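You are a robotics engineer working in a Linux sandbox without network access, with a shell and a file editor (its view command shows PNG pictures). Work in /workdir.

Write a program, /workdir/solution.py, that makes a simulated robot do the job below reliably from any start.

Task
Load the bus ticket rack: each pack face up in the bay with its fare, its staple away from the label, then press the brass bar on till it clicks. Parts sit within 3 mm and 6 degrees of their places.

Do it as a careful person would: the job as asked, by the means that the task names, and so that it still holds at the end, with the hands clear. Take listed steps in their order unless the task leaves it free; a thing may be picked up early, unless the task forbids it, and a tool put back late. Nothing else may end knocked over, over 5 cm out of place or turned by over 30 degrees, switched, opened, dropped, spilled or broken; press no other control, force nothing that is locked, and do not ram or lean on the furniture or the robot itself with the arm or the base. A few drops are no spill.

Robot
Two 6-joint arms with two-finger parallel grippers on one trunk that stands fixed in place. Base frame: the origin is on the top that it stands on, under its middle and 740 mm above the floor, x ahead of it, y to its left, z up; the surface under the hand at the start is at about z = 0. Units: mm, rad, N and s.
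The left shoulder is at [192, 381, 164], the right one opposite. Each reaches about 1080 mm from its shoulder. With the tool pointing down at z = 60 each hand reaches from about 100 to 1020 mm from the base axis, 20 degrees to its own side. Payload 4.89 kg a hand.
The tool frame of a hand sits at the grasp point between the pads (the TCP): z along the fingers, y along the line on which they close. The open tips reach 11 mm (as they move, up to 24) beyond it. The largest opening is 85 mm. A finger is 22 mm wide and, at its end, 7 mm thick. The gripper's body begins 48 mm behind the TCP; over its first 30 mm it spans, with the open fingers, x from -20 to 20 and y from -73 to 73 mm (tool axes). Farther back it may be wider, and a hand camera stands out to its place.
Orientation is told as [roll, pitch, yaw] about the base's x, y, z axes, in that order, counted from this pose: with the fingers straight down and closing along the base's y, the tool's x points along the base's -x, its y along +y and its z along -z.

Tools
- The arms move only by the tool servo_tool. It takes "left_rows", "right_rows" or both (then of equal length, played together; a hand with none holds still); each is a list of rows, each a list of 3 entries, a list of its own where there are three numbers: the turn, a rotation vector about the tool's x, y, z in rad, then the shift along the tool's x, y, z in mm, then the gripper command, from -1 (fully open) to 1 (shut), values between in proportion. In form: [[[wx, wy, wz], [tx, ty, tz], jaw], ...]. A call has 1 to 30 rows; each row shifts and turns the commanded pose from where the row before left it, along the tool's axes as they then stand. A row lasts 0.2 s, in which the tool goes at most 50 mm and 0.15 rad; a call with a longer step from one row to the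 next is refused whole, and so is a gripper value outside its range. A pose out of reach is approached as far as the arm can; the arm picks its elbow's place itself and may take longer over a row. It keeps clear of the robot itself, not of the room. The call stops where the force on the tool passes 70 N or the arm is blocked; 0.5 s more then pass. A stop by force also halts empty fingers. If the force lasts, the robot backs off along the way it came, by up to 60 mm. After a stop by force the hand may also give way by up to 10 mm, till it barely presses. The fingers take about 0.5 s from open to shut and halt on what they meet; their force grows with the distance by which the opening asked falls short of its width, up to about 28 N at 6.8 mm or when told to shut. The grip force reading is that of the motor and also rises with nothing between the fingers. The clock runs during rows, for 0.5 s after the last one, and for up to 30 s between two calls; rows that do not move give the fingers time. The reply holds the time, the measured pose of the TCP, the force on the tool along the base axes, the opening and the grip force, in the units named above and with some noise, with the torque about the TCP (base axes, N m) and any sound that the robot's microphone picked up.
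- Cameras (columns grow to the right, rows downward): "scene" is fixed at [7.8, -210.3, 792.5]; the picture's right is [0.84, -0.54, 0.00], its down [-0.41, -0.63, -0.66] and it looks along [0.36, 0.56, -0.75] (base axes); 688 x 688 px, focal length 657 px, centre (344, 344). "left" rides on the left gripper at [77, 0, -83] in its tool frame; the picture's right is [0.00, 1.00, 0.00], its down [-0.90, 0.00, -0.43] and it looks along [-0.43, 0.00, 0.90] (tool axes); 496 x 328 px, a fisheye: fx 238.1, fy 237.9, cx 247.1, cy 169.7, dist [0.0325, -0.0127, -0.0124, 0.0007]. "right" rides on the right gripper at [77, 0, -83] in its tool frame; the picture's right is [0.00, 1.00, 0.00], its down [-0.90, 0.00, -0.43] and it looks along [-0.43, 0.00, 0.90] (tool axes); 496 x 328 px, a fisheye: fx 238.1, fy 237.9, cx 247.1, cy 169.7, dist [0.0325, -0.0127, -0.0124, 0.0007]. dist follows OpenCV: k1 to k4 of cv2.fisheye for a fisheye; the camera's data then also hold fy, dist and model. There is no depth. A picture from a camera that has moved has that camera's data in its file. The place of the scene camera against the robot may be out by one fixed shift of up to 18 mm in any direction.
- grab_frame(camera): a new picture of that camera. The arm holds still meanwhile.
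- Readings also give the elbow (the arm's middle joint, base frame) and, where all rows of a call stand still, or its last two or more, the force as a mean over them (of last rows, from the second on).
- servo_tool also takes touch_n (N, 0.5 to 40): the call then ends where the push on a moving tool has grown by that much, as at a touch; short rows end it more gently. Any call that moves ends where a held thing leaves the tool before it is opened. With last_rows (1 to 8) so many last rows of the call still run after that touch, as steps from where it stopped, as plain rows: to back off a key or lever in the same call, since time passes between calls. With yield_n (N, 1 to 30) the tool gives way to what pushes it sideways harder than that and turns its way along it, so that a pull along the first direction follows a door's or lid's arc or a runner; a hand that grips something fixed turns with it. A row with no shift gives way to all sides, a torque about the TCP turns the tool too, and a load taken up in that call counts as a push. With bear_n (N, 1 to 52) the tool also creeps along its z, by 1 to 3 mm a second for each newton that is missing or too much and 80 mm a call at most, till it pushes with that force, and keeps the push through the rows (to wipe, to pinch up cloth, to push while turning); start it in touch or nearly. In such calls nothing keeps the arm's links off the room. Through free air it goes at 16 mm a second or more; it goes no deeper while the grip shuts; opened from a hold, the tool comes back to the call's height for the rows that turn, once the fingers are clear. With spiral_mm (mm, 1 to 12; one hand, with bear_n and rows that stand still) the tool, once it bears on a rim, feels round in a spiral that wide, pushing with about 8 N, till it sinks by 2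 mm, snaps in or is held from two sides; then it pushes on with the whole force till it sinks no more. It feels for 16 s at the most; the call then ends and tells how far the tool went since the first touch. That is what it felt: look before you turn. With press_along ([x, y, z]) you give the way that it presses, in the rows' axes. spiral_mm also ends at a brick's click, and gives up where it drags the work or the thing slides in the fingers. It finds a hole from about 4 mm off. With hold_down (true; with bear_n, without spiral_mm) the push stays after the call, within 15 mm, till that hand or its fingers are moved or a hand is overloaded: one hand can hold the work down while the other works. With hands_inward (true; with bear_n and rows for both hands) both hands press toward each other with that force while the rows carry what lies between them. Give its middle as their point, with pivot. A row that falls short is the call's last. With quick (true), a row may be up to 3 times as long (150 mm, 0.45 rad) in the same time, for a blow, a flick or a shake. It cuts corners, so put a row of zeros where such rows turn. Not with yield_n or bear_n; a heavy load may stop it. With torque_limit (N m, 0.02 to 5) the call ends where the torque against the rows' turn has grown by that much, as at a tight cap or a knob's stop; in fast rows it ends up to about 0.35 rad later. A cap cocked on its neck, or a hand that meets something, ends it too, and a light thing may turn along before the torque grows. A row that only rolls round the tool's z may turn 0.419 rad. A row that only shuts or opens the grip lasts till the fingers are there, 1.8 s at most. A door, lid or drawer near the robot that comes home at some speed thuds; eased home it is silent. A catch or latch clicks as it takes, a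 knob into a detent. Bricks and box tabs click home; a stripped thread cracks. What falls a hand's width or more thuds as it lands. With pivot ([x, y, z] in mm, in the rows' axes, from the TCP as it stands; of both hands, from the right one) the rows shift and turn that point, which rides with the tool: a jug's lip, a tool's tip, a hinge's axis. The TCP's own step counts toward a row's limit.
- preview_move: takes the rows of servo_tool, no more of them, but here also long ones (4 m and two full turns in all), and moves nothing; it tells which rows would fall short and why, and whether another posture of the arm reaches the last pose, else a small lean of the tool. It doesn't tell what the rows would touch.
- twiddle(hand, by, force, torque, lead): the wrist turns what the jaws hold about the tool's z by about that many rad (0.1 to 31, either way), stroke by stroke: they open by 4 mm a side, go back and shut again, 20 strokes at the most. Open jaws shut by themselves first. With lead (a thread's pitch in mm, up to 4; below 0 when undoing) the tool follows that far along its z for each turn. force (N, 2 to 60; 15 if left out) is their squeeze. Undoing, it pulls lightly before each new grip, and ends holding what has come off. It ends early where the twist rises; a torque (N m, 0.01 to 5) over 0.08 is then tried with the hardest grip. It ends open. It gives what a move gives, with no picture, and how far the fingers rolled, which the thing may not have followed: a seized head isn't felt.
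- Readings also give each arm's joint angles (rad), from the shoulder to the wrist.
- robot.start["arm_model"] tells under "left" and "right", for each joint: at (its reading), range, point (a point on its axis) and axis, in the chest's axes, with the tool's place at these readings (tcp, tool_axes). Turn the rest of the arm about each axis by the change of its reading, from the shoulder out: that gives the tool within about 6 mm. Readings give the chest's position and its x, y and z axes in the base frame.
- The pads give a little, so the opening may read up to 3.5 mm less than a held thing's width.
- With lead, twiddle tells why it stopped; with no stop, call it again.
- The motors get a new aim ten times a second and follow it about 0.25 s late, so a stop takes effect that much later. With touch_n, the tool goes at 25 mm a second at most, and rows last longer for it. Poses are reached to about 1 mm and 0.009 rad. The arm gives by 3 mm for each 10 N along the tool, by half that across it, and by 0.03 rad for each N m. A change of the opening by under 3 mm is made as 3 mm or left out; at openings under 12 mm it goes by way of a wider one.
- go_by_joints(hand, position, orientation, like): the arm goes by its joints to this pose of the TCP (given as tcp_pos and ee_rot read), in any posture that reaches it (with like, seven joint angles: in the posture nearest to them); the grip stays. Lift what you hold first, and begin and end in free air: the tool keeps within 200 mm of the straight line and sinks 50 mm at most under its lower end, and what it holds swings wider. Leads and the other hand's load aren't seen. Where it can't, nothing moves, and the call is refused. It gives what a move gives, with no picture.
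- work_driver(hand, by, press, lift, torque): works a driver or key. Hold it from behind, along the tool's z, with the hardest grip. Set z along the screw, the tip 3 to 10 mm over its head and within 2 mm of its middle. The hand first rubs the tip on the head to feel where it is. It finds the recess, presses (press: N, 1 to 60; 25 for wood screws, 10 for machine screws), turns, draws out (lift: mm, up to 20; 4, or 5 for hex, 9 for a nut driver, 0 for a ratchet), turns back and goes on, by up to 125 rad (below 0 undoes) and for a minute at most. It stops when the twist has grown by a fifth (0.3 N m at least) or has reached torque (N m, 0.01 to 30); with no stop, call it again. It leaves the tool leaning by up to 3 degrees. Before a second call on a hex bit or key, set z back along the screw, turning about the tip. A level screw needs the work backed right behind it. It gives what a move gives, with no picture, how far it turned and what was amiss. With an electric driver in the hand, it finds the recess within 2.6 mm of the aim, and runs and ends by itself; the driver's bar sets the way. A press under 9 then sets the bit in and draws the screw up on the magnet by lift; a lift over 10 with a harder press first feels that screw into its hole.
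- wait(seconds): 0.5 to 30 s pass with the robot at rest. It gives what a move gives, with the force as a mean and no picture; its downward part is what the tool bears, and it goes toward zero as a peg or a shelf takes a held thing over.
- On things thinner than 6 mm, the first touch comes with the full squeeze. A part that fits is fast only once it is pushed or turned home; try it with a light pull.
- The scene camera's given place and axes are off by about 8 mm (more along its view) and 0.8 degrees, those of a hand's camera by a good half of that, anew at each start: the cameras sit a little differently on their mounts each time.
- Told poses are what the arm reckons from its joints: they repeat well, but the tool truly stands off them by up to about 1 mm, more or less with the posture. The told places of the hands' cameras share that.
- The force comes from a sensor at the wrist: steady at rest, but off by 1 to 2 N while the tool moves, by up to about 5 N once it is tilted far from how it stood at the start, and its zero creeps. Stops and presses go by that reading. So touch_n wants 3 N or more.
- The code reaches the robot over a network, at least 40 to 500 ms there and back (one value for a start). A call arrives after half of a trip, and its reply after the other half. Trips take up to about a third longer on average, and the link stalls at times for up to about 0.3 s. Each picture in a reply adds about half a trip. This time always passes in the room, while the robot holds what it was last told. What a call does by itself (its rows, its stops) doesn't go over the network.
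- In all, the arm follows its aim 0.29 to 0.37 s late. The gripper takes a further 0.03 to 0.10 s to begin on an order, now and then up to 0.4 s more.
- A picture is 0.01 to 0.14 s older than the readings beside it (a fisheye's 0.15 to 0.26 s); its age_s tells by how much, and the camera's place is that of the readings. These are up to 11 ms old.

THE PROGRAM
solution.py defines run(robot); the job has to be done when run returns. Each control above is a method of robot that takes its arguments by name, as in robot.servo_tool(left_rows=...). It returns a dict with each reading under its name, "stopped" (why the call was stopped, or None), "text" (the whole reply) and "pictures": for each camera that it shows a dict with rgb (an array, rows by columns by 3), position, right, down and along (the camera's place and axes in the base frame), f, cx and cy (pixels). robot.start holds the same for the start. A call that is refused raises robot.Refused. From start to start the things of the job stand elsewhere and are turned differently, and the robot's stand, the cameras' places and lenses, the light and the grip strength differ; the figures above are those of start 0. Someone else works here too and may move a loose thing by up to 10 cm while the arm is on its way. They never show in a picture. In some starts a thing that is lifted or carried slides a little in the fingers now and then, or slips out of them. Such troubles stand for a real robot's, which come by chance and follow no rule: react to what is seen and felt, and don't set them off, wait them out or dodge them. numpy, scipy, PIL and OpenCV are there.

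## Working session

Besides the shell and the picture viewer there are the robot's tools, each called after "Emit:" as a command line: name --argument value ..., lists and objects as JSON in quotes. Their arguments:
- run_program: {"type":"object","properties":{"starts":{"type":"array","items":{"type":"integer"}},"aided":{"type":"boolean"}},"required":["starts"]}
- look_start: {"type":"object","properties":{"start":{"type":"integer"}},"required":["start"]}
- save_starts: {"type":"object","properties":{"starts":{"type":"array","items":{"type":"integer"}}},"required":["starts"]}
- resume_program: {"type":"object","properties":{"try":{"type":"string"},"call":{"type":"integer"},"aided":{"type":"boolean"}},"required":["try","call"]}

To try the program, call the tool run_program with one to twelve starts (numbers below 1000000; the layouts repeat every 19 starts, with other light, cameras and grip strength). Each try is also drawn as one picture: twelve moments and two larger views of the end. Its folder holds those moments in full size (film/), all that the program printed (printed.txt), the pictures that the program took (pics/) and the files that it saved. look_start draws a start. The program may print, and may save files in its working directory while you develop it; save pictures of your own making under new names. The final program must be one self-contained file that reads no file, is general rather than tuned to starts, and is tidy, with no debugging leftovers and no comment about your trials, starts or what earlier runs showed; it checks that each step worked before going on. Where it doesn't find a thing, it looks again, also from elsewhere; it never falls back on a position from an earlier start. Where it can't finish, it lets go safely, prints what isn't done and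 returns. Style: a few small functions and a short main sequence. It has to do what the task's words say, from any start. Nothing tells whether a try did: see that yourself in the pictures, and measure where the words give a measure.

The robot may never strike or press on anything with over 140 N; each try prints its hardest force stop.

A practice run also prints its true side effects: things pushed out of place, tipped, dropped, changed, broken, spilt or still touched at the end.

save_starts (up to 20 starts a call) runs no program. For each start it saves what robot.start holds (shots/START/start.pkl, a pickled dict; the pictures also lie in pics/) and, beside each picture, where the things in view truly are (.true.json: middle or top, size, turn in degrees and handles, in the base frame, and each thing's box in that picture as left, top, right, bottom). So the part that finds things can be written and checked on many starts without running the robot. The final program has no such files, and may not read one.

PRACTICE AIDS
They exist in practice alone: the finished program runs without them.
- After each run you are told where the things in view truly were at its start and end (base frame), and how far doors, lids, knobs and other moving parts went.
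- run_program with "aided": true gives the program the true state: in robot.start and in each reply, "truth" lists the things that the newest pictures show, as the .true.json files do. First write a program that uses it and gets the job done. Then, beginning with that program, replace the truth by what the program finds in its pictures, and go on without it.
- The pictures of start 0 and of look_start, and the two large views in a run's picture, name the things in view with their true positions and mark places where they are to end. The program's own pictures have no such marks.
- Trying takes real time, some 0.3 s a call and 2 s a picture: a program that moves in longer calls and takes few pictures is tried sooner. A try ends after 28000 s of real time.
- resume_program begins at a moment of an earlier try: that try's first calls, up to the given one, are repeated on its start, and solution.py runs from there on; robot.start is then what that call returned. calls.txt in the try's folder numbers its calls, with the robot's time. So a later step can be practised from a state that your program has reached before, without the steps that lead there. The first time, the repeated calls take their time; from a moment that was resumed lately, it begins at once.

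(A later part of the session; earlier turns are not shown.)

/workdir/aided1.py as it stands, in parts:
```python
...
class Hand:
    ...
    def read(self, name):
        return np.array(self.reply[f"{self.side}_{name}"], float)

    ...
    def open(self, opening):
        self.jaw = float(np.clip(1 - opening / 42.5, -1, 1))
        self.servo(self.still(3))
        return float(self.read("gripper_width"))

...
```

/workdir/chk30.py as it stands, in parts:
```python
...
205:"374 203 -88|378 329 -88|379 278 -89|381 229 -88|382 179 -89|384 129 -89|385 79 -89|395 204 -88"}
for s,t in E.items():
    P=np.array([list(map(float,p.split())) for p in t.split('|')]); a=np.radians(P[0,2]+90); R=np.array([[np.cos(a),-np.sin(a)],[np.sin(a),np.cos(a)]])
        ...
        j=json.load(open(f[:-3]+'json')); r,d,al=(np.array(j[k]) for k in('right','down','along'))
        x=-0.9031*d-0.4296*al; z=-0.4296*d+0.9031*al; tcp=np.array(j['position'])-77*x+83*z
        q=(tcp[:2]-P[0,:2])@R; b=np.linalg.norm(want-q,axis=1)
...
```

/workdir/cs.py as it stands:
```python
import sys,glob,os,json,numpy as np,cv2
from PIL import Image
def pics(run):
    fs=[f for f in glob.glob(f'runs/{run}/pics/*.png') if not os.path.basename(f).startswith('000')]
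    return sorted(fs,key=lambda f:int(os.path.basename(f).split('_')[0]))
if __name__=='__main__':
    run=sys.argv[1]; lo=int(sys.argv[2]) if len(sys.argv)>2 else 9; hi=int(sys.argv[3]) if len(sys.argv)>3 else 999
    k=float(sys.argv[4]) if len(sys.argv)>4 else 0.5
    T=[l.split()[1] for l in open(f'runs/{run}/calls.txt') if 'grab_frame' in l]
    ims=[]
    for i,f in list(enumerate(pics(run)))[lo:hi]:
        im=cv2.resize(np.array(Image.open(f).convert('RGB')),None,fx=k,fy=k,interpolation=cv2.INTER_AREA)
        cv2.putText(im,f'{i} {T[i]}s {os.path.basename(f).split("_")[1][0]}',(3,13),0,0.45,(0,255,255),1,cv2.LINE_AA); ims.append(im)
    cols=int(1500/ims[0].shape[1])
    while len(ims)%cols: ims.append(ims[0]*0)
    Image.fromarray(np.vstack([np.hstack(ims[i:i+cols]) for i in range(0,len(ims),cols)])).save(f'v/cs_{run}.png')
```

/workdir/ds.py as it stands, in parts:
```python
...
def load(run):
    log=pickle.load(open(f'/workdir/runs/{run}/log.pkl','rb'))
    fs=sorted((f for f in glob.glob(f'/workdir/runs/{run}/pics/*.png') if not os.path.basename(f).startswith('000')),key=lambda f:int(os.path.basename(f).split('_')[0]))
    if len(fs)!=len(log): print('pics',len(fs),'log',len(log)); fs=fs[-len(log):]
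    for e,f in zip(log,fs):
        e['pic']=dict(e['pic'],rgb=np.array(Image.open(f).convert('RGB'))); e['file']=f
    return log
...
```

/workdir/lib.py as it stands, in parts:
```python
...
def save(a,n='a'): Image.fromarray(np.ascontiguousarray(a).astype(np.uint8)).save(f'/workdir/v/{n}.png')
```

View /workdir/v/a.png

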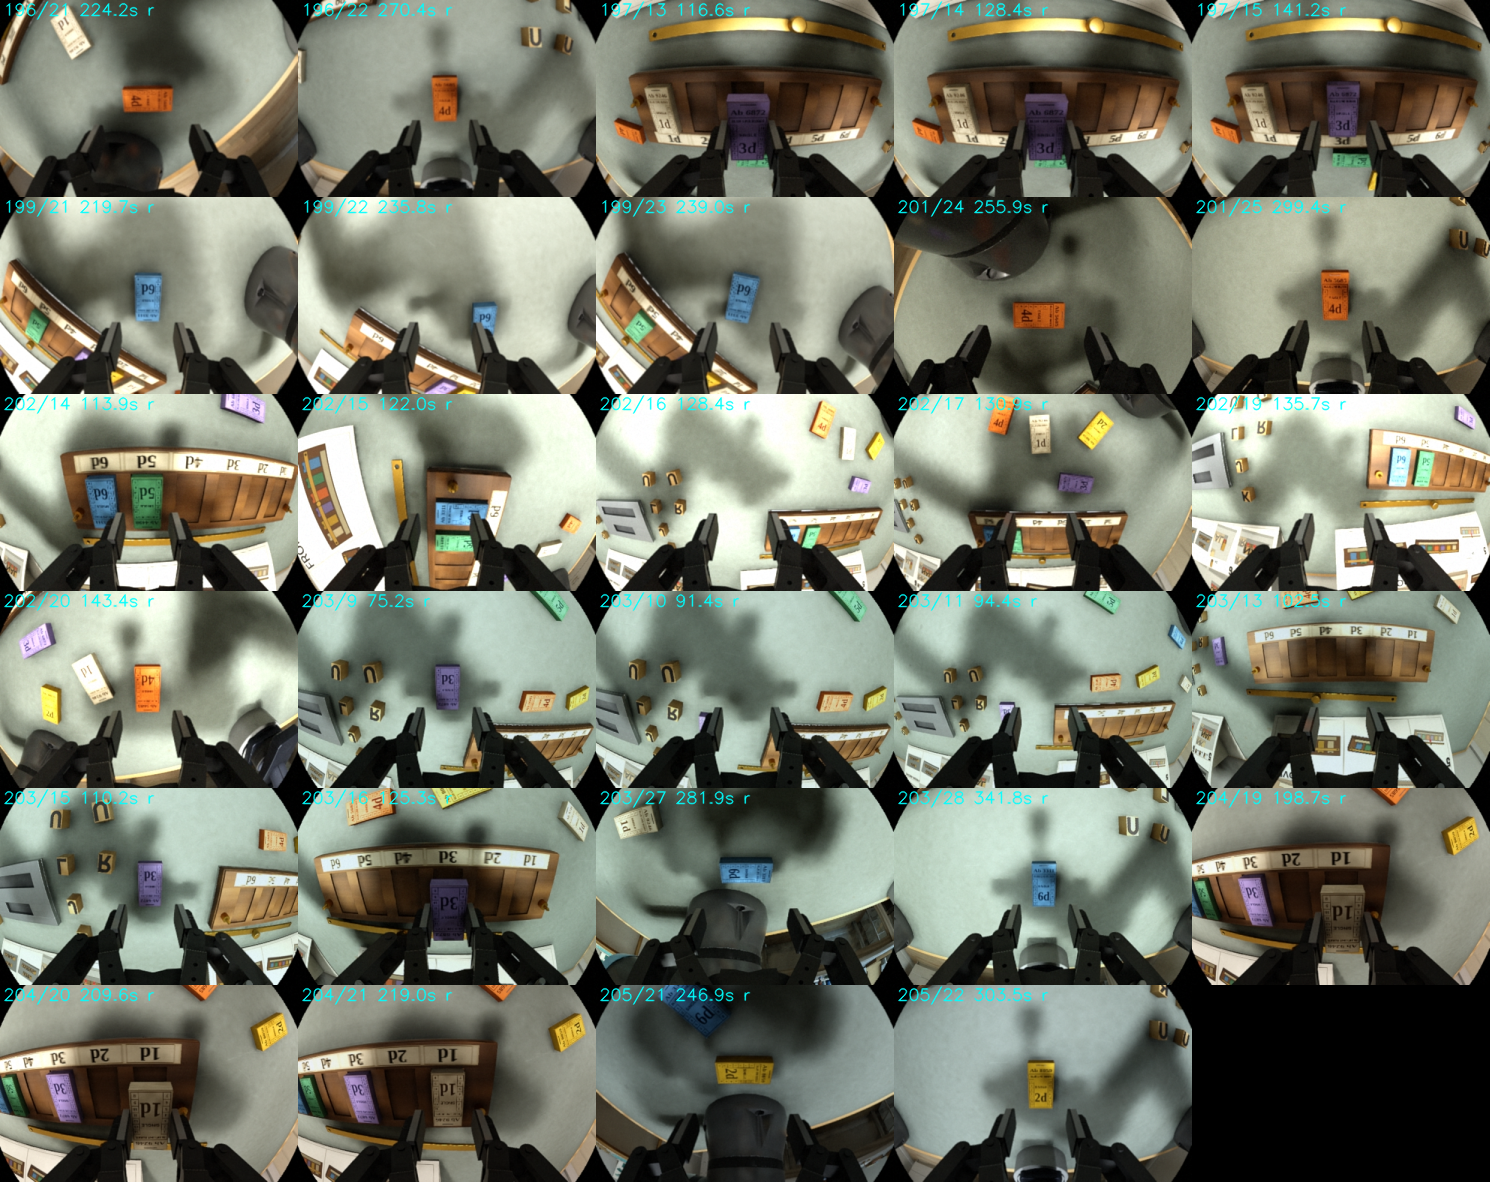

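Emit:
run_program --starts '[206,207,208,209,210,211,212]'

```text
start 206: the program ran to its end; ended at 534 s after 273 calls; force stops 0; side effects: none; picture: runs/031_start206/film.png
truly, at the start (base frame, mm): ticket rack middle [382.0, 194.0, 23.0], turned -88.0 degrees; cream ticket pack middle [273.0, 192.0, 7.0], turned 100.0 degrees; yellow ticket pack middle [172.0, 340.0, 7.0], turned -7.0 degrees; purple ticket pack middle [159.0, 27.0, 7.0], turned -40.0 degrees; orange ticket pack middle [462.0, 452.0, 7.0], turned -161.0 degrees; green ticket pack middle [190.0, 123.0, 7.0], turned -154.0 degrees; blue ticket pack middle [190.0, 218.0, 7.0], turned -88.0 degrees; keeper bar middle [491.0, 225.0, 11.0], turned 94.0 degrees; leaflet middle [646.0, 191.0, 133.0], turned -89.0 degrees; letter r block middle [325.0, -112.0, 12.0], turned -101.0 degrees; letter k block middle [455.0, -175.0, 12.0], turned -95.0 degrees; letter j block middle [390.0, -175.0, 12.0], turned -93.0 degrees; letter u block middle [260.0, -112.0, 12.0], turned -83.0 degrees; letter l block middle [325.0, -175.0, 12.0], turned -96.0 degrees; letter u block middle [260.0, -175.0, 12.0], turned -101.0 degrees
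truly, at the end (base frame, mm): ticket rack middle [382.0, 194.0, 23.0], turned -88.0 degrees; cream ticket pack middle [385.0, 320.0, 27.0], turned -87.0 degrees; yellow ticket pack middle [387.0, 270.0, 27.0], turned -88.0 degrees; purple ticket pack middle [389.0, 220.0, 27.0], turned -88.0 degrees; orange ticket pack middle [391.0, 170.0, 27.0], turned -88.0 degrees; green ticket pack middle [393.0, 119.0, 27.0], turned -88.0 degrees; blue ticket pack middle [395.0, 70.0, 27.0], turned -88.0 degrees; keeper bar middle [404.0, 195.0, 46.0], turned 92.0 degrees; leaflet middle [639.0, -330.0, 133.0], turned -90.0 degrees; leaflet middle [646.0, 191.0, 133.0], turned -89.0 degrees; type chase middle [375.0, -330.0, 8.0], turned -90.0 degrees; letter k block middle [455.0, -175.0, 12.0], turned -95.0 degrees; letter j block middle [390.0, -175.0, 12.0], turned -93.0 degrees; letter l block middle [325.0, -175.0, 12.0], turned -96.0 degrees; letter u block middle [260.0, -175.0, 12.0], turned -101.0 degrees; letter r block middle [325.0, -112.0, 12.0], turned -101.0 degrees
Done: all six packs are in their bays and the bar has clicked on.

start 207: the program ran to its end; ended at 506 s after 256 calls; force stops 0; side effects: none; picture: runs/031_start207/film.png
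truly, at the start (base frame, mm): ticket rack middle [363.0, 201.0, 23.0], turned -80.0 degrees; cream ticket pack middle [133.0, 3.0, 7.0], turned -99.0 degrees; yellow ticket pack middle [322.0, 516.0, 7.0], turned 59.0 degrees; purple ticket pack middle [230.0, 114.0, 7.0], turned 176.0 degrees; orange ticket pack middle [187.0, 379.0, 7.0], turned 34.0 degrees; green ticket pack middle [105.0, 123.0, 7.0], turned 11.0 degrees; blue ticket pack middle [231.0, 225.0, 7.0], turned -153.0 degrees; keeper bar middle [472.0, 260.0, 11.0], turned -89.0 degrees; leaflet middle [622.0, 134.0, 133.0], turned -86.0 degrees; letter r block middle [325.0, -112.0, 12.0], turned -101.0 degrees; letter u block middle [260.0, -112.0, 12.0], turned -83.0 degrees; letter j block middle [390.0, -175.0, 12.0], turned -93.0 degrees; letter l block middle [325.0, -175.0, 12.0], turned -96.0 degrees; letter k block middle [455.0, -175.0, 12.0], turned -95.0 degrees; letter u block middle [260.0, -175.0, 12.0], turned -101.0 degrees
truly, at the end (base frame, mm): ticket rack middle [363.0, 201.0, 23.0], turned -80.0 degrees; cream ticket pack middle [350.0, 326.0, 27.0], turned -80.0 degrees; yellow ticket pack middle [359.0, 276.0, 27.0], turned -80.0 degrees; purple ticket pack middle [367.0, 227.0, 27.0], turned -80.0 degrees; orange ticket pack middle [375.0, 178.0, 27.0], turned -81.0 degrees; green ticket pack middle [383.0, 128.0, 27.0], turned -80.0 degrees; blue ticket pack middle [392.0, 79.0, 27.0], turned -81.0 degrees; keeper bar middle [385.0, 204.0, 46.0], turned -81.0 degrees; leaflet middle [639.0, -330.0, 133.0], turned -90.0 degrees; leaflet middle [622.0, 134.0, 133.0], turned -86.0 degrees; type chase middle [375.0, -330.0, 8.0], turned -90.0 degrees; letter k block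 middle [455.0, -175.0, 12.0], turned -95.0 degrees; letter j block middle [390.0, -175.0, 12.0], turned -93.0 degrees; letter l block middle [325.0, -175.0, 12.0], turned -96.0 degrees; letter u block middle [260.0, -175.0, 12.0], turned -101.0 degrees; letter r block middle [325.0, -112.0, 12.0], turned -101.0 degrees
Done: all six packs are in their bays and the bar has clicked on.

start 208: the program ran to its end; ended at 404 s after 245 calls; force stops 0; side effects: none; picture: runs/031_start208/film.png
truly, at the start (base frame, mm): ticket rack middle [391.0, 241.0, 23.0], turned -93.0 degrees; cream ticket pack middle [167.0, 207.0, 7.0], turned 43.0 degrees; yellow ticket pack middle [273.0, 553.0, 7.0], turned -160.0 degrees; purple ticket pack middle [432.0, 14.0, 7.0], turned -79.0 degrees; orange ticket pack middle [272.0, 345.0, 7.0], turned -129.0 degrees; green ticket pack middle [210.0, 92.0, 7.0], turned -7.0 degrees; blue ticket pack middle [314.0, -54.0, 7.0], turned -116.0 degrees; keeper bar middle [480.0, 230.0, 11.0], turned -88.0 degrees; leaflet middle [619.0, 312.0, 133.0], turned -93.0 degrees; letter r block middle [325.0, -112.0, 12.0], turned -101.0 degrees; letter u block middle [260.0, -112.0, 12.0], turned -83.0 degrees; letter j block middle [390.0, -175.0, 12.0], turned -93.0 degrees; letter l block middle [325.0, -175.0, 12.0], turned -96.0 degrees; letter k block middle [455.0, -175.0, 12.0], turned -95.0 degrees; letter u block middle [260.0, -175.0, 12.0], turned -101.0 degrees
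truly, at the end (base frame, mm): ticket rack middle [391.0, 241.0, 23.0], turned -93.0 degrees; cream ticket pack middle [405.0, 366.0, 27.0], turned -93.0 degrees; yellow ticket pack middle [402.0, 317.0, 27.0], turned -93.0 degrees; purple ticket pack middle [400.0, 267.0, 27.0], turned -93.0 degrees; orange ticket pack middle [397.0, 217.0, 27.0], turned -93.0 degrees; green ticket pack middle [395.0, 167.0, 27.0], turned -93.0 degrees; blue ticket pack middle [393.0, 117.0, 27.0], turned -93.0 degrees; keeper bar middle [412.0, 240.0, 46.0], turned -93.0 degrees; leaflet middle [619.0, 312.0, 133.0], turned -93.0 degrees; leaflet middle [639.0, -330.0, 133.0], turned -90.0 degrees; type chase middle [375.0, -330.0, 8.0], turned -90.0 degrees; letter k block middle [455.0, -175.0, 12.0], turned -95.0 degrees; letter j block middle [390.0, -175.0, 12.0], turned -93.0 degrees; letter l block middle [325.0, -175.0, 12.0], turned -96.0 degrees; letter u block middle [260.0, -175.0, 12.0], turned -101.0 degrees; letter r block middle [325.0, -112.0, 12.0], turned -101.0 degrees
Done: all six packs are in their bays and the bar has clicked on.

start 209: the program ran to its end; ended at 463 s after 341 calls; force stops 0; side effects: none; picture: runs/031_start209/film.png
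truly, at the start (base frame, mm): ticket rack middle [373.0, 225.0, 23.0], turned -87.0 degrees; cream ticket pack middle [213.0, 200.0, 7.0], turned 85.0 degrees; yellow ticket pack middle [366.0, 474.0, 7.0], turned -10.0 degrees; purple ticket pack middle [225.0, 112.0, 7.0], turned -42.0 degrees; orange ticket pack middle [260.0, 342.0, 7.0], turned -92.0 degrees; green ticket pack middle [96.0, 313.0, 7.0], turned -102.0 degrees; blue ticket pack middle [234.0, 285.0, 7.0], turned -106.0 degrees; keeper bar middle [468.0, 239.0, 11.0], turned -89.0 degrees; leaflet middle [618.0, 213.0, 133.0], turned -93.0 degrees; letter r block middle [325.0, -112.0, 12.0], turned -101.0 degrees; letter k block middle [455.0, -175.0, 12.0], turned -95.0 degrees; letter j block middle [390.0, -175.0, 12.0], turned -93.0 degrees; letter u block middle [260.0, -112.0, 12.0], turned -83.0 degrees; letter l block middle [325.0, -175.0, 12.0], turned -96.0 degrees; letter u block middle [260.0, -175.0, 12.0], turned -101.0 degrees
truly, at the end (base frame, mm): ticket rack middle [373.0, 225.0, 23.0], turned -87.0 degrees; cream ticket pack middle [374.0, 350.0, 27.0], turned -87.0 degrees; yellow ticket pack middle [377.0, 300.0, 27.0], turned -87.0 degrees; purple ticket pack middle [380.0, 250.0, 27.0], turned -87.0 degrees; orange ticket pack middle [382.0, 200.0, 27.0], turned -87.0 degrees; green ticket pack middle [384.0, 151.0, 27.0], turned -87.0 degrees; blue ticket pack middle [387.0, 101.0, 27.0], turned -87.0 degrees; keeper bar middle [394.0, 226.0, 46.0], turned -87.0 degrees; leaflet middle [618.0, 213.0, 133.0], turned -93.0 degrees; leaflet middle [639.0, -330.0, 133.0], turned -90.0 degrees; type chase middle [375.0, -330.0, 8.0], turned -90.0 degrees; letter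 k block middle [455.0, -175.0, 12.0], turned -95.0 degrees; letter j block middle [390.0, -175.0, 12.0], turned -93.0 degrees; letter l block middle [325.0, -175.0, 12.0], turned -96.0 degrees; letter u block middle [260.0, -175.0, 12.0], turned -101.0 degrees; letter r block middle [325.0, -112.0, 12.0], turned -101.0 degrees
Done: all six packs are in their bays and the bar has clicked on.

start 210: the program ran to its end; ended at 607 s after 364 calls; force stops 0; side effects: none; picture: runs/031_start210/film.png
truly, at the start (base frame, mm): ticket rack middle [371.0, 253.0, 23.0], turned -88.0 degrees; cream ticket pack middle [142.0, 242.0, 7.0], turned 162.0 degrees; yellow ticket pack middle [229.0, 269.0, 7.0], turned -168.0 degrees; purple ticket pack middle [194.0, -40.0, 7.0], turned 24.0 degrees; orange ticket pack middle [169.0, 349.0, 7.0], turned 99.0 degrees; green ticket pack middle [205.0, 61.0, 7.0], turned 25.0 degrees; blue ticket pack middle [260.0, 458.0, 7.0], turned -102.0 degrees; keeper bar middle [470.0, 341.0, 11.0], turned 91.0 degrees; leaflet middle [627.0, 280.0, 133.0], turned -90.0 degrees; letter r block middle [325.0, -112.0, 12.0], turned -101.0 degrees; letter k block middle [455.0, -175.0, 12.0], turned -95.0 degrees; letter j block middle [390.0, -175.0, 12.0], turned -93.0 degrees; letter u block middle [260.0, -112.0, 12.0], turned -83.0 degrees; letter l block middle [325.0, -175.0, 12.0], turned -96.0 degrees; letter u block middle [260.0, -175.0, 12.0], turned -101.0 degrees; leaflet middle [639.0, -330.0, 133.0], turned -90.0 degrees
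truly, at the end (base frame, mm): ticket rack middle [371.0, 253.0, 23.0], turned -88.0 degrees; cream ticket pack middle [375.0, 379.0, 27.0], turned -88.0 degrees; yellow ticket pack middle [377.0, 329.0, 27.0], turned -88.0 degrees; purple ticket pack middle [379.0, 279.0, 27.0], turned -89.0 degrees; orange ticket pack middle [380.0, 229.0, 27.0], turned -88.0 degrees; green ticket pack middle [382.0, 179.0, 27.0], turned -88.0 degrees; blue ticket pack middle [382.0, 129.0, 27.0], turned -88.0 degrees; keeper bar middle [393.0, 254.0, 46.0], turned 92.0 degrees; leaflet middle [627.0, 280.0, 133.0], turned -90.0 degrees; leaflet middle [639.0, -330.0, 133.0], turned -90.0 degrees; type chase middle [375.0, -330.0, 8.0], turned -90.0 degrees; letter k block middle [455.0, -175.0, 12.0], turned -95.0 degrees; letter j block middle [390.0, -175.0, 12.0], turned -93.0 degrees; letter l block middle [325.0, -175.0, 12.0], turned -96.0 degrees; letter u block middle [260.0, -175.0, 12.0], turned -101.0 degrees; letter r block middle [325.0, -112.0, 12.0], turned -101.0 degrees
Done: all six packs are in their bays and the bar has clicked on.

start 211: the program ran to its end; ended at 411 s after 259 calls; force stops 0; side effects: none; picture: runs/031_start211/film.png
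truly, at the start (base frame, mm): ticket rack middle [378.0, 248.0, 23.0], turned -90.0 degrees; cream ticket pack middle [198.0, 410.0, 7.0], turned -88.0 degrees; yellow ticket pack middle [248.0, 336.0, 7.0], turned -72.0 degrees; purple ticket pack middle [248.0, 248.0, 7.0], turned -14.0 degrees; orange ticket pack middle [353.0, 526.0, 7.0], turned 4.0 degrees; green ticket pack middle [264.0, 147.0, 7.0], turned -60.0 degrees; blue ticket pack middle [174.0, 181.0, 7.0], turned 171.0 degrees; keeper bar middle [480.0, 298.0, 11.0], turned -93.0 degrees; leaflet middle [622.0, 161.0, 133.0], turned -88.0 degrees; letter k block middle [455.0, -175.0, 12.0], turned -95.0 degrees; letter r block middle [325.0, -112.0, 12.0], turned -101.0 degrees; letter j block middle [390.0, -175.0, 12.0], turned -93.0 degrees; letter l block middle [325.0, -175.0, 12.0], turned -96.0 degrees; letter u block middle [260.0, -112.0, 12.0], turned -83.0 degrees; letter u block middle [260.0, -175.0, 12.0], turned -101.0 degrees; leaflet middle [639.0, -330.0, 133.0], turned -90.0 degrees
truly, at the end (base frame, mm): ticket rack middle [378.0, 248.0, 23.0], turned -90.0 degrees; cream ticket pack middle [385.0, 372.0, 27.0], turned -90.0 degrees; yellow ticket pack middle [386.0, 323.0, 27.0], turned -90.0 degrees; purple ticket pack middle [386.0, 273.0, 27.0], turned -90.0 degrees; orange ticket pack middle [386.0, 222.0, 27.0], turned -90.0 degrees; green ticket pack middle [387.0, 173.0, 27.0], turned -90.0 degrees; blue ticket pack middle [387.0, 123.0, 27.0], turned -90.0 degrees; keeper bar middle [400.0, 248.0, 46.0], turned -90.0 degrees; leaflet middle [639.0, -330.0, 133.0], turned -90.0 degrees; leaflet middle [622.0, 161.0, 133.0], turned -88.0 degrees; type chase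 middle [375.0, -330.0, 8.0], turned -90.0 degrees; letter k block middle [455.0, -175.0, 12.0], turned -95.0 degrees; letter j block middle [390.0, -175.0, 12.0], turned -93.0 degrees; letter l block middle [325.0, -175.0, 12.0], turned -96.0 degrees; letter u block middle [260.0, -175.0, 12.0], turned -101.0 degrees; letter r block middle [325.0, -112.0, 12.0], turned -101.0 degrees
Done: all six packs are in their bays and the bar has clicked on.

start 212: the program ran to its end; ended at 371 s after 269 calls; force stops 0; side effects: none; picture: runs/031_start212/film.png
truly, at the start (base frame, mm): ticket rack middle [383.0, 228.0, 23.0], turned -91.0 degrees; cream ticket pack middle [277.0, 386.0, 7.0], turned -87.0 degrees; yellow ticket pack middle [167.0, 216.0, 7.0], turned -174.0 degrees; purple ticket pack middle [239.0, 67.0, 7.0], turned 156.0 degrees; orange ticket pack middle [204.0, 427.0, 7.0], turned 170.0 degrees; green ticket pack middle [266.0, 150.0, 7.0], turned -85.0 degrees; blue ticket pack middle [219.0, 321.0, 7.0], turned -109.0 degrees; keeper bar middle [491.0, 268.0, 11.0], turned -96.0 degrees; leaflet middle [634.0, 220.0, 133.0], turned -90.0 degrees; letter k block middle [455.0, -175.0, 12.0], turned -95.0 degrees; letter r block middle [325.0, -112.0, 12.0], turned -101.0 degrees; letter j block middle [390.0, -175.0, 12.0], turned -93.0 degrees; letter l block middle [325.0, -175.0, 12.0], turned -96.0 degrees; letter u block middle [260.0, -112.0, 12.0], turned -83.0 degrees; letter u block middle [260.0, -175.0, 12.0], turned -101.0 degrees; leaflet middle [639.0, -330.0, 133.0], turned -90.0 degrees
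truly, at the end (base frame, mm): ticket rack middle [383.0, 228.0, 23.0], turned -91.0 degrees; cream ticket pack middle [394.0, 353.0, 27.0], turned -91.0 degrees; yellow ticket pack middle [393.0, 304.0, 27.0], turned -91.0 degrees; purple ticket pack middle [391.0, 253.0, 27.0], turned -92.0 degrees; orange ticket pack middle [390.0, 203.0, 27.0], turned -92.0 degrees; green ticket pack middle [389.0, 153.0, 27.0], turned -92.0 degrees; blue ticket pack middle [387.0, 104.0, 27.0], turned -92.0 degrees; keeper bar middle [404.0, 228.0, 46.0], turned -92.0 degrees; leaflet middle [634.0, 220.0, 133.0], turned -90.0 degrees; letter r block middle [325.0, -112.0, 12.0], turned -101.0 degrees
Done: all six packs are in their bays and the bar has clicked on.
```

```bash
cd /workdir && python3 - <<'EOF'
s=open('chk30.py').read()
a=s.index('E={'); b=s.index('for s,t in E')
s=s[:a]+'''E={206:"382 194 -88|385 320 -87|387 270 -88|389 220 -88|391 170 -88|393 119 -88|395 70 -88|404 195 -88",
207:"363 201 -80|350 326 -80|359 276 -80|367 227 -80|375 178 -81|383 128 -80|392 79 -81|385 204 -81",
208:"391 241 -93|405 366 -93|402 317 -93|400 267 -93|397 217 -93|395 167 -93|393 117 -93|412 240 -93",
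209:"373 225 -87|374 350 -87|377 300 -87|380 250 -87|382 200 -87|384 151 -87|387 101 -87|394 226 -87",
210:"371 253 -88|375 379 -88|377 329 -88|379 279 -89|380 229 -88|382 179 -88|382 129 -88|393 254 -88",
211:"378 248 -90|385 372 -90|386 323 -90|386 273 -90|386 222 -90|387 173 -90|387 123 -90|400 248 -90",
212:"383 228 -91|394 353 -91|393 304 -91|391 253 -92|390 203 -92|389 153 -92|387 104 -92|404 228 -92"}
'''+s[b:].replace('030_','031_')
open('chk31.py','w').write(s)
EOF
python3 chk31.py; md5sum solution.py runs/030_start194/solution.py runs/031_start212/solution.py
```

```text
206 worst 1.1 mm 1 deg 44 ppp33p55p11p66pp22.....p44..pp.B...
207 worst 1.4 mm 1 deg 42 p11p55p33p66pp44.....p22..pp.B...
208 worst 1.6 mm 0 deg 44 p66p55p33p11p44.....p22..pp.pp.B...
209 worst 0.8 mm 0 deg 42 p33p11p66.p55p44.....p22..pp.B...
210 worst 1.4 mm 1 deg 50 pp33p55p11p22pp44.....pp66..pp.pp.pp.B...
211 worst 1.2 mm 0 deg 42 p55p66p33p22pp11.....p44..pp.B...
212 worst 1.9 mm 1 deg 38 p33p55pp22p66p11pp44..pp.B...
2e532df722c1ca6ef13d31c1cb028471  solution.py
2e532df722c1ca6ef13d31c1cb028471  runs/030_start194/solution.py
2e532df722c1ca6ef13d31c1cb028471  runs/031_start212/solution.py
```

```bash
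cd /workdir && cat > ex31.py <<'EOF'
from cs import *
want=[(206,[9,10,11,23,24]),(207,[21,22]),(208,[36,37,39,40]),(209,[18,19]),(210,[9,10,22,23,31,32,39,42,45]),(211,[21,22]),(212,[15,16,25,26])]
ims=[]
for s,idx in want:
    run=f'031_start{s}'; T=[l.split()[1] for l in open(f'runs/{run}/calls.txt') if 'grab_frame' in l]; F=pics(run)
    for i in idx:
        im=cv2.resize(np.array(Image.open(F[i]).convert('RGB')),None,fx=.6,fy=.6,interpolation=cv2.INTER_AREA)
        cv2.putText(im,f'{s}/{i} {T[i]}s {os.path.basename(F[i]).split("_")[1][0]}',(3,15),0,0.55,(0,255,255),1,cv2.LINE_AA); ims.append(im)
        j=json.load(open(F[i][:-3]+'json')); d,al=np.array(j['down']),np.array(j['along'])
        print(s,i,T[i],(np.array(j['position'])-77*(-0.9031*d-0.4296*al)+83*(-0.4296*d+0.9031*al)).round().astype(int).tolist(),end='; ')
    print()
while len(ims)%5: ims.append(ims[0]*0)
Image.fromarray(np.vstack([np.hstack(ims[i:i+5]) for i in range(0,len(ims),5)])).save('v/a.png')
EOF
python3 ex31.py
```

```text
206 9 81.0 [159, 28, 96]; 206 10 96.7 [159, 27, 96]; 206 11 108.3 [191, -39, 96]; 206 23 264.5 [172, 342, 90]; 206 24 317.3 [170, 1, 96]; 
207 21 248.1 [194, 367, 96]; 207 22 290.2 [170, 0, 96]; 
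208 36 327.0 [520, 230, 167]; 208 37 348.2 [484, 138, 102]; 208 39 352.8 [521, 229, 167]; 208 40 370.6 [413, 239, 94]; 
209 18 189.2 [151, 256, 118]; 209 19 247.3 [150, 257, 97]; 
210 9 71.1 [193, -38, 96]; 210 10 88.8 [240, 170, 96]; 210 22 254.9 [182, 351, 95]; 210 23 301.2 [169, 0, 96]; 210 31 407.4 [273, 456, 96]; 210 32 447.0 [169, 0, 96]; 210 39 497.0 [509, 342, 167]; 210 42 525.4 [512, 341, 167]; 210 45 554.4 [514, 342, 167]; 
211 21 184.8 [212, 412, 96]; 211 22 223.3 [170, 1, 96]; 
212 15 126.3 [168, 217, 97]; 212 16 138.6 [167, 217, 96]; 212 25 233.1 [210, 429, 91]; 212 26 282.2 [170, 1, 95]; 
```

View /workdir/v/a.png

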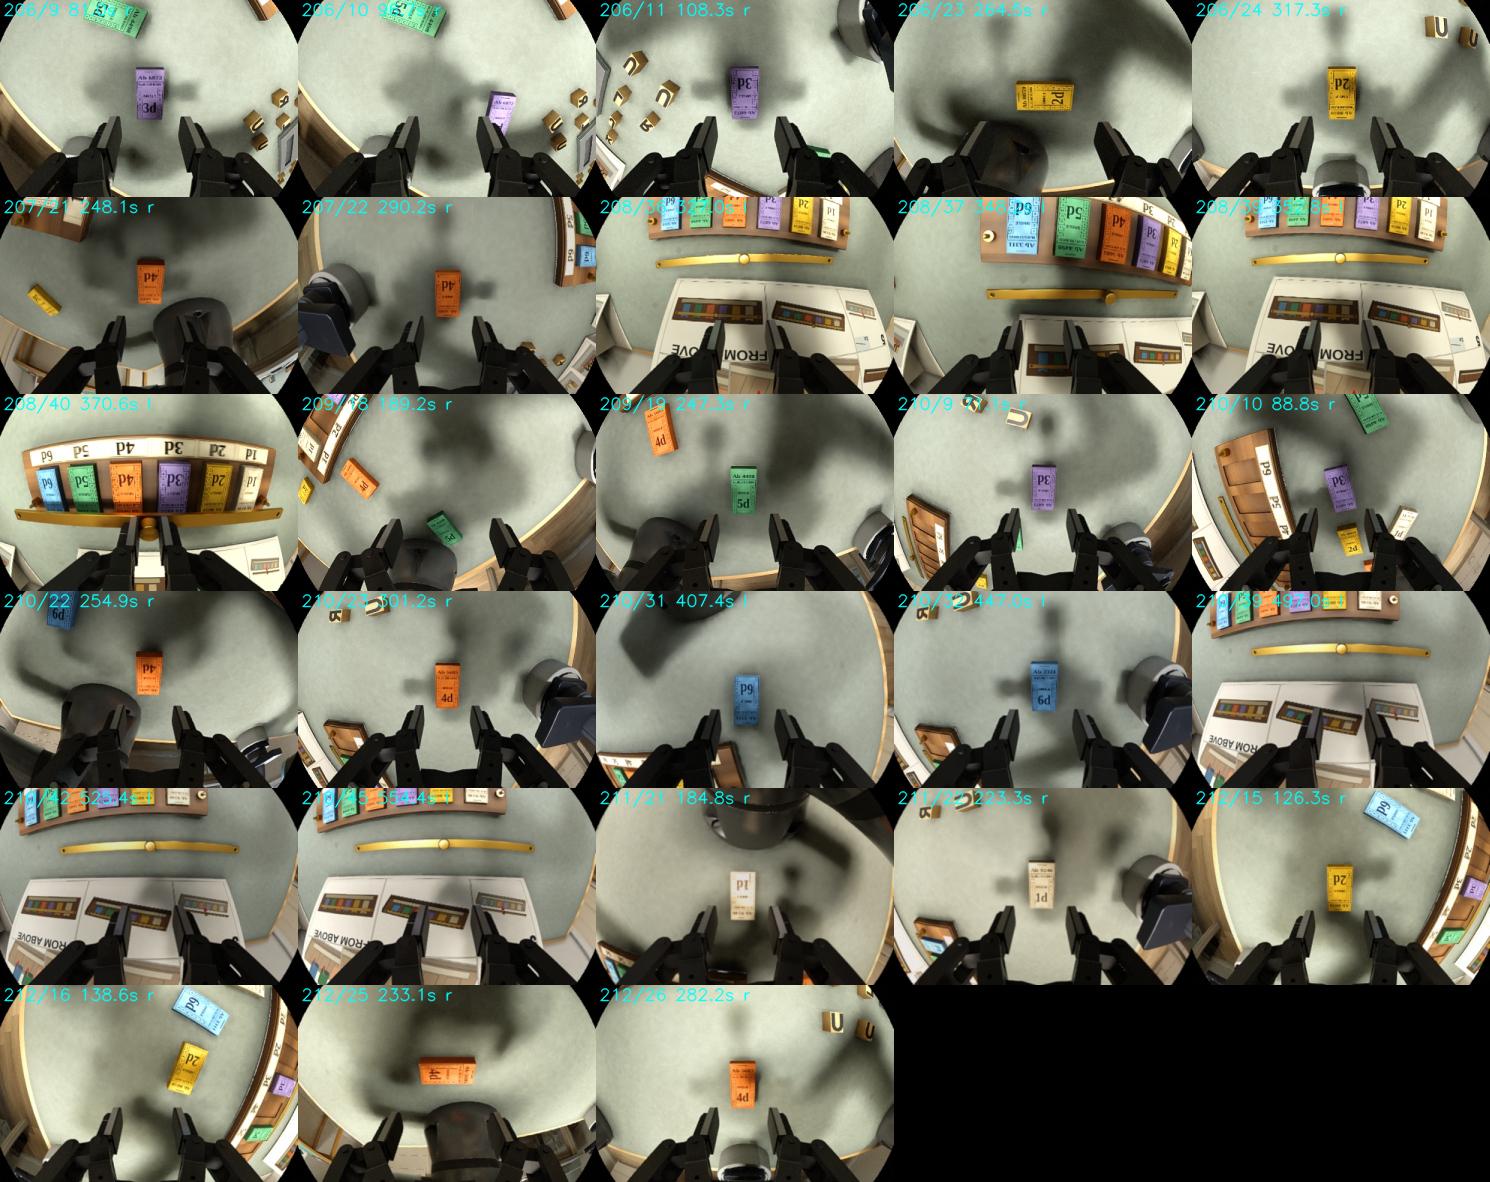

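```bash
cd /workdir && awk '$2>326 && $2<372' runs/031_start208/calls.txt | tr '\n' ';'; echo; echo; awk '$2>496 && $2<580' runs/031_start210/calls.txt | tr '\n' ';'; cat > x_probe.py <<'EOF'
EOF
cat > probe.py <<'EOF'
def run(robot):
    s = robot.start
    print(s["time"], s["left_tcp_pos"], s["left_gripper_width"], s["stopped"] if "stopped" in s else None)
    print([l for l in s["text"].split("\n") if "heard" in l or "stop" in l])
EOF
```

```text
201 326.9 s servo_tool;202 327.0 s grab_frame;203 333.4 s preview_move;204 335.2 s servo_tool;205 338.4 s servo_tool;206 340.1 s servo_tool;207 341.3 s servo_tool;208 343.1 s servo_tool;209 344.4 s servo_tool;210 346.2 s servo_tool;211 346.3 s preview_move;212 348.1 s servo_tool;213 348.2 s grab_frame;214 348.4 s preview_move;215 350.6 s servo_tool;216 350.7 s grab_frame;217 350.9 s preview_move;218 352.7 s servo_tool;219 352.8 s grab_frame;220 360.4 s preview_move;221 362.1 s servo_tool;222 365.3 s servo_tool;223 367.3 s servo_tool;224 368.9 s servo_tool;225 369.0 s preview_move;226 370.5 s servo_tool;227 370.6 s grab_frame;

302 496.8 s servo_tool;303 497.0 s grab_frame;304 504.2 s preview_move;305 506.0 s servo_tool;306 509.3 s servo_tool;307 511.2 s servo_tool;308 512.7 s servo_tool;309 514.6 s servo_tool;310 516.0 s servo_tool;311 517.9 s servo_tool;312 518.1 s preview_move;313 519.9 s servo_tool;314 520.1 s grab_frame;315 520.5 s preview_move;316 522.8 s servo_tool;317 523.0 s grab_frame;318 523.4 s preview_move;319 525.2 s servo_tool;320 525.4 s grab_frame;321 533.1 s preview_move;322 535.0 s servo_tool;323 538.2 s servo_tool;324 540.1 s servo_tool;325 541.6 s servo_tool;326 543.5 s servo_tool;327 545.0 s servo_tool;328 546.8 s servo_tool;329 547.0 s preview_move;330 548.9 s servo_tool;331 549.1 s grab_frame;332 549.5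 s preview_move;333 551.7 s servo_tool;334 552.0 s grab_frame;335 552.3 s preview_move;336 554.2 s servo_tool;337 554.4 s grab_frame;338 560.9 s preview_move;339 562.7 s servo_tool;340 566.0 s servo_tool;341 567.9 s servo_tool;342 569.5 s servo_tool;343 569.7 s preview_move;344 571.6 s servo_tool;345 571.9 s grab_frame;346 574.4 s servo_tool;347 576.0 s servo_tool;348 578.6 s servo_tool;
```

```bash
cd /workdir && cp probe.py solution.py
```

```text
(no output)
```

Emit:
resume_program --try "031_start208" --call 207

```text
start 208: the program ran to its end; ended at 341 s after 0 calls; force stops 0; side effects: none; picture: runs/032_start208/film.png
truly, at the start (base frame, mm): ticket rack middle [391.0, 241.0, 23.0], turned -93.0 degrees; cream ticket pack middle [167.0, 207.0, 7.0], turned 43.0 degrees; yellow ticket pack middle [273.0, 553.0, 7.0], turned -160.0 degrees; purple ticket pack middle [432.0, 14.0, 7.0], turned -79.0 degrees; orange ticket pack middle [272.0, 345.0, 7.0], turned -129.0 degrees; green ticket pack middle [210.0, 92.0, 7.0], turned -7.0 degrees; blue ticket pack middle [314.0, -54.0, 7.0], turned -116.0 degrees; keeper bar middle [480.0, 230.0, 11.0], turned -88.0 degrees; leaflet middle [619.0, 312.0, 133.0], turned -93.0 degrees; letter r block middle [325.0, -112.0, 12.0], turned -101.0 degrees; letter u block middle [260.0, -112.0, 12.0], turned -83.0 degrees; letter j block middle [390.0, -175.0, 12.0], turned -93.0 degrees; letter l block middle [325.0, -175.0, 12.0], turned -96.0 degrees; letter k block middle [455.0, -175.0, 12.0], turned -95.0 degrees; letter u block middle [260.0, -175.0, 12.0], turned -101.0 degrees
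truly, at the end (base frame, mm): ticket rack middle [391.0, 241.0, 23.0], turned -93.0 degrees; cream ticket pack middle [405.0, 366.0, 27.0], turned -93.0 degrees; yellow ticket pack middle [402.0, 317.0, 27.0], turned -93.0 degrees; purple ticket pack middle [400.0, 267.0, 27.0], turned -93.0 degrees; orange ticket pack middle [397.0, 217.0, 27.0], turned -93.0 degrees; green ticket pack middle [395.0, 167.0, 27.0], turned -93.0 degrees; blue ticket pack middle [393.0, 117.0, 27.0], turned -93.0 degrees; keeper bar middle [480.0, 229.0, 11.0], turned -89.0 degrees; leaflet middle [619.0, 312.0, 133.0], turned -93.0 degrees; leaflet middle [639.0, -330.0, 133.0], turned -90.0 degrees; type chase middle [375.0, -330.0, 8.0], turned -90.0 degrees; letter k block middle [455.0, -175.0, 12.0], turned -95.0 degrees; letter j block middle [390.0, -175.0, 12.0], turned -93.0 degrees; letter l block middle [325.0, -175.0, 12.0], turned -96.0 degrees; letter r block middle [325.0, -112.0, 12.0], turned -101.0 degrees; letter u block middle [260.0, -175.0, 12.0], turned -101.0 degrees
341.3 [480.5, 228.6, 84.2] 0.0 stopped in row 4 (left hand): the held thing left the tool; the commanded pose is now the measured one
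['stopped in row 4 (left hand): the held thing left the tool; the commanded pose is now the measured one']
```

Emit:
resume_program --try "031_start210" --call 308

```text
start 210: the program ran to its end; ended at 513 s after 0 calls; force stops 0; side effects: none; picture: runs/033_start210/film.png
truly, at the start (base frame, mm): ticket rack middle [371.0, 253.0, 23.0], turned -88.0 degrees; cream ticket pack middle [142.0, 242.0, 7.0], turned 162.0 degrees; yellow ticket pack middle [229.0, 269.0, 7.0], turned -168.0 degrees; purple ticket pack middle [194.0, -40.0, 7.0], turned 24.0 degrees; orange ticket pack middle [169.0, 349.0, 7.0], turned 99.0 degrees; green ticket pack middle [205.0, 61.0, 7.0], turned 25.0 degrees; blue ticket pack middle [260.0, 458.0, 7.0], turned -102.0 degrees; keeper bar middle [470.0, 341.0, 11.0], turned 91.0 degrees; leaflet middle [627.0, 280.0, 133.0], turned -90.0 degrees; letter r block middle [325.0, -112.0, 12.0], turned -101.0 degrees; letter k block middle [455.0, -175.0, 12.0], turned -95.0 degrees; letter j block middle [390.0, -175.0, 12.0], turned -93.0 degrees; letter u block middle [260.0, -112.0, 12.0], turned -83.0 degrees; letter l block middle [325.0, -175.0, 12.0], turned -96.0 degrees; letter u block middle [260.0, -175.0, 12.0], turned -101.0 degrees; leaflet middle [639.0, -330.0, 133.0], turned -90.0 degrees
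truly, at the end (base frame, mm): ticket rack middle [371.0, 253.0, 23.0], turned -88.0 degrees; cream ticket pack middle [375.0, 379.0, 27.0], turned -88.0 degrees; yellow ticket pack middle [377.0, 329.0, 27.0], turned -88.0 degrees; purple ticket pack middle [379.0, 279.0, 27.0], turned -89.0 degrees; orange ticket pack middle [380.0, 229.0, 27.0], turned -88.0 degrees; green ticket pack middle [381.0, 179.0, 27.0], turned -88.0 degrees; blue ticket pack middle [382.0, 129.0, 27.0], turned -88.0 degrees; keeper bar middle [473.0, 341.0, 11.0], turned 91.0 degrees; leaflet middle [627.0, 280.0, 133.0], turned -90.0 degrees; leaflet middle [639.0, -330.0, 133.0], turned -90.0 degrees; type chase middle [375.0, -330.0, 8.0], turned -90.0 degrees; letter k block middle [455.0, -175.0, 12.0], turned -95.0 degrees; letter j block middle [390.0, -175.0, 12.0], turned -93.0 degrees; letter l block middle [325.0, -175.0, 12.0], turned -96.0 degrees; letter u block middle [260.0, -175.0, 12.0], turned -101.0 degrees; letter r block middle [325.0, -112.0, 12.0], turned -101.0 degrees
512.7 [470.9, 341.1, 84.3] 0.0 stopped in row 4 (left hand): the held thing left the tool; the commanded pose is now the measured one
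['stopped in row 4 (left hand): the held thing left the tool; the commanded pose is now the measured one']
```

Emit:
resume_program --try "031_start210" --call 325

```text
start 210: the program ran to its end; ended at 542 s after 0 calls; force stops 0; side effects: tr bar is still touched; picture: runs/034_start210/film.png
truly, at the start (base frame, mm): ticket rack middle [371.0, 253.0, 23.0], turned -88.0 degrees; cream ticket pack middle [142.0, 242.0, 7.0], turned 162.0 degrees; yellow ticket pack middle [229.0, 269.0, 7.0], turned -168.0 degrees; purple ticket pack middle [194.0, -40.0, 7.0], turned 24.0 degrees; orange ticket pack middle [169.0, 349.0, 7.0], turned 99.0 degrees; green ticket pack middle [205.0, 61.0, 7.0], turned 25.0 degrees; blue ticket pack middle [260.0, 458.0, 7.0], turned -102.0 degrees; keeper bar middle [470.0, 341.0, 11.0], turned 91.0 degrees; leaflet middle [627.0, 280.0, 133.0], turned -90.0 degrees; letter r block middle [325.0, -112.0, 12.0], turned -101.0 degrees; letter k block middle [455.0, -175.0, 12.0], turned -95.0 degrees; letter j block middle [390.0, -175.0, 12.0], turned -93.0 degrees; letter u block middle [260.0, -112.0, 12.0], turned -83.0 degrees; letter l block middle [325.0, -175.0, 12.0], turned -96.0 degrees; letter u block middle [260.0, -175.0, 12.0], turned -101.0 degrees; leaflet middle [639.0, -330.0, 133.0], turned -90.0 degrees
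truly, at the end (base frame, mm): ticket rack middle [371.0, 253.0, 23.0], turned -88.0 degrees; cream ticket pack middle [375.0, 379.0, 27.0], turned -88.0 degrees; yellow ticket pack middle [377.0, 329.0, 27.0], turned -88.0 degrees; purple ticket pack middle [379.0, 279.0, 27.0], turned -89.0 degrees; orange ticket pack middle [380.0, 229.0, 27.0], turned -88.0 degrees; green ticket pack middle [381.0, 179.0, 27.0], turned -88.0 degrees; blue ticket pack middle [382.0, 129.0, 27.0], turned -88.0 degrees; keeper bar middle [469.0, 341.0, 64.0], turned 91.0 degrees; leaflet middle [627.0, 280.0, 133.0], turned -90.0 degrees; leaflet middle [639.0, -330.0, 133.0], turned -90.0 degrees; type chase middle [375.0, -330.0, 8.0], turned -90.0 degrees; letter k block middle [455.0, -175.0, 12.0], turned -95.0 degrees; letter j block middle [390.0, -175.0, 12.0], turned -93.0 degrees; letter l block middle [325.0, -175.0, 12.0], turned -96.0 degrees; letter u block middle [260.0, -175.0, 12.0], turned -101.0 degrees; letter r block middle [325.0, -112.0, 12.0], turned -101.0 degrees
541.8 [473.8, 341.3, 83.5] 18.0 None
[]
```

```bash
cd /workdir && cp bak/solution_final_030.py solution.py && md5sum solution.py runs/031_start212/solution.py
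```

```text
2e532df722c1ca6ef13d31c1cb028471  solution.py
2e532df722c1ca6ef13d31c1cb028471  runs/031_start212/solution.py
```

```bash
cd /workdir && cmp solution.py runs/031_start212/solution.py && python3 -m py_compile solution.py && wc -l solution.py && tail -14 solution.py
```

```text
970 solution.py

def run(robot):
    bench = Bench(robot)
    try:
        find_things(bench)
        load_packs(bench)
        fit_bar(bench)
        print("Done: all six packs are in their bays and the bar has clicked on.")
    except (Stuck, robot.Refused) as trouble:
        missing = [f"{FARES.index(colour) + 1}d" for colour in FARES if colour not in bench.loaded]
        print(f"Not done: {trouble}. Packs not loaded: {', '.join(missing) or 'none'}; the bar is not known to be on.")
    if bench.hand:
        let_go(bench.hand)
        bench.hand.rise(PARK_Z)
```

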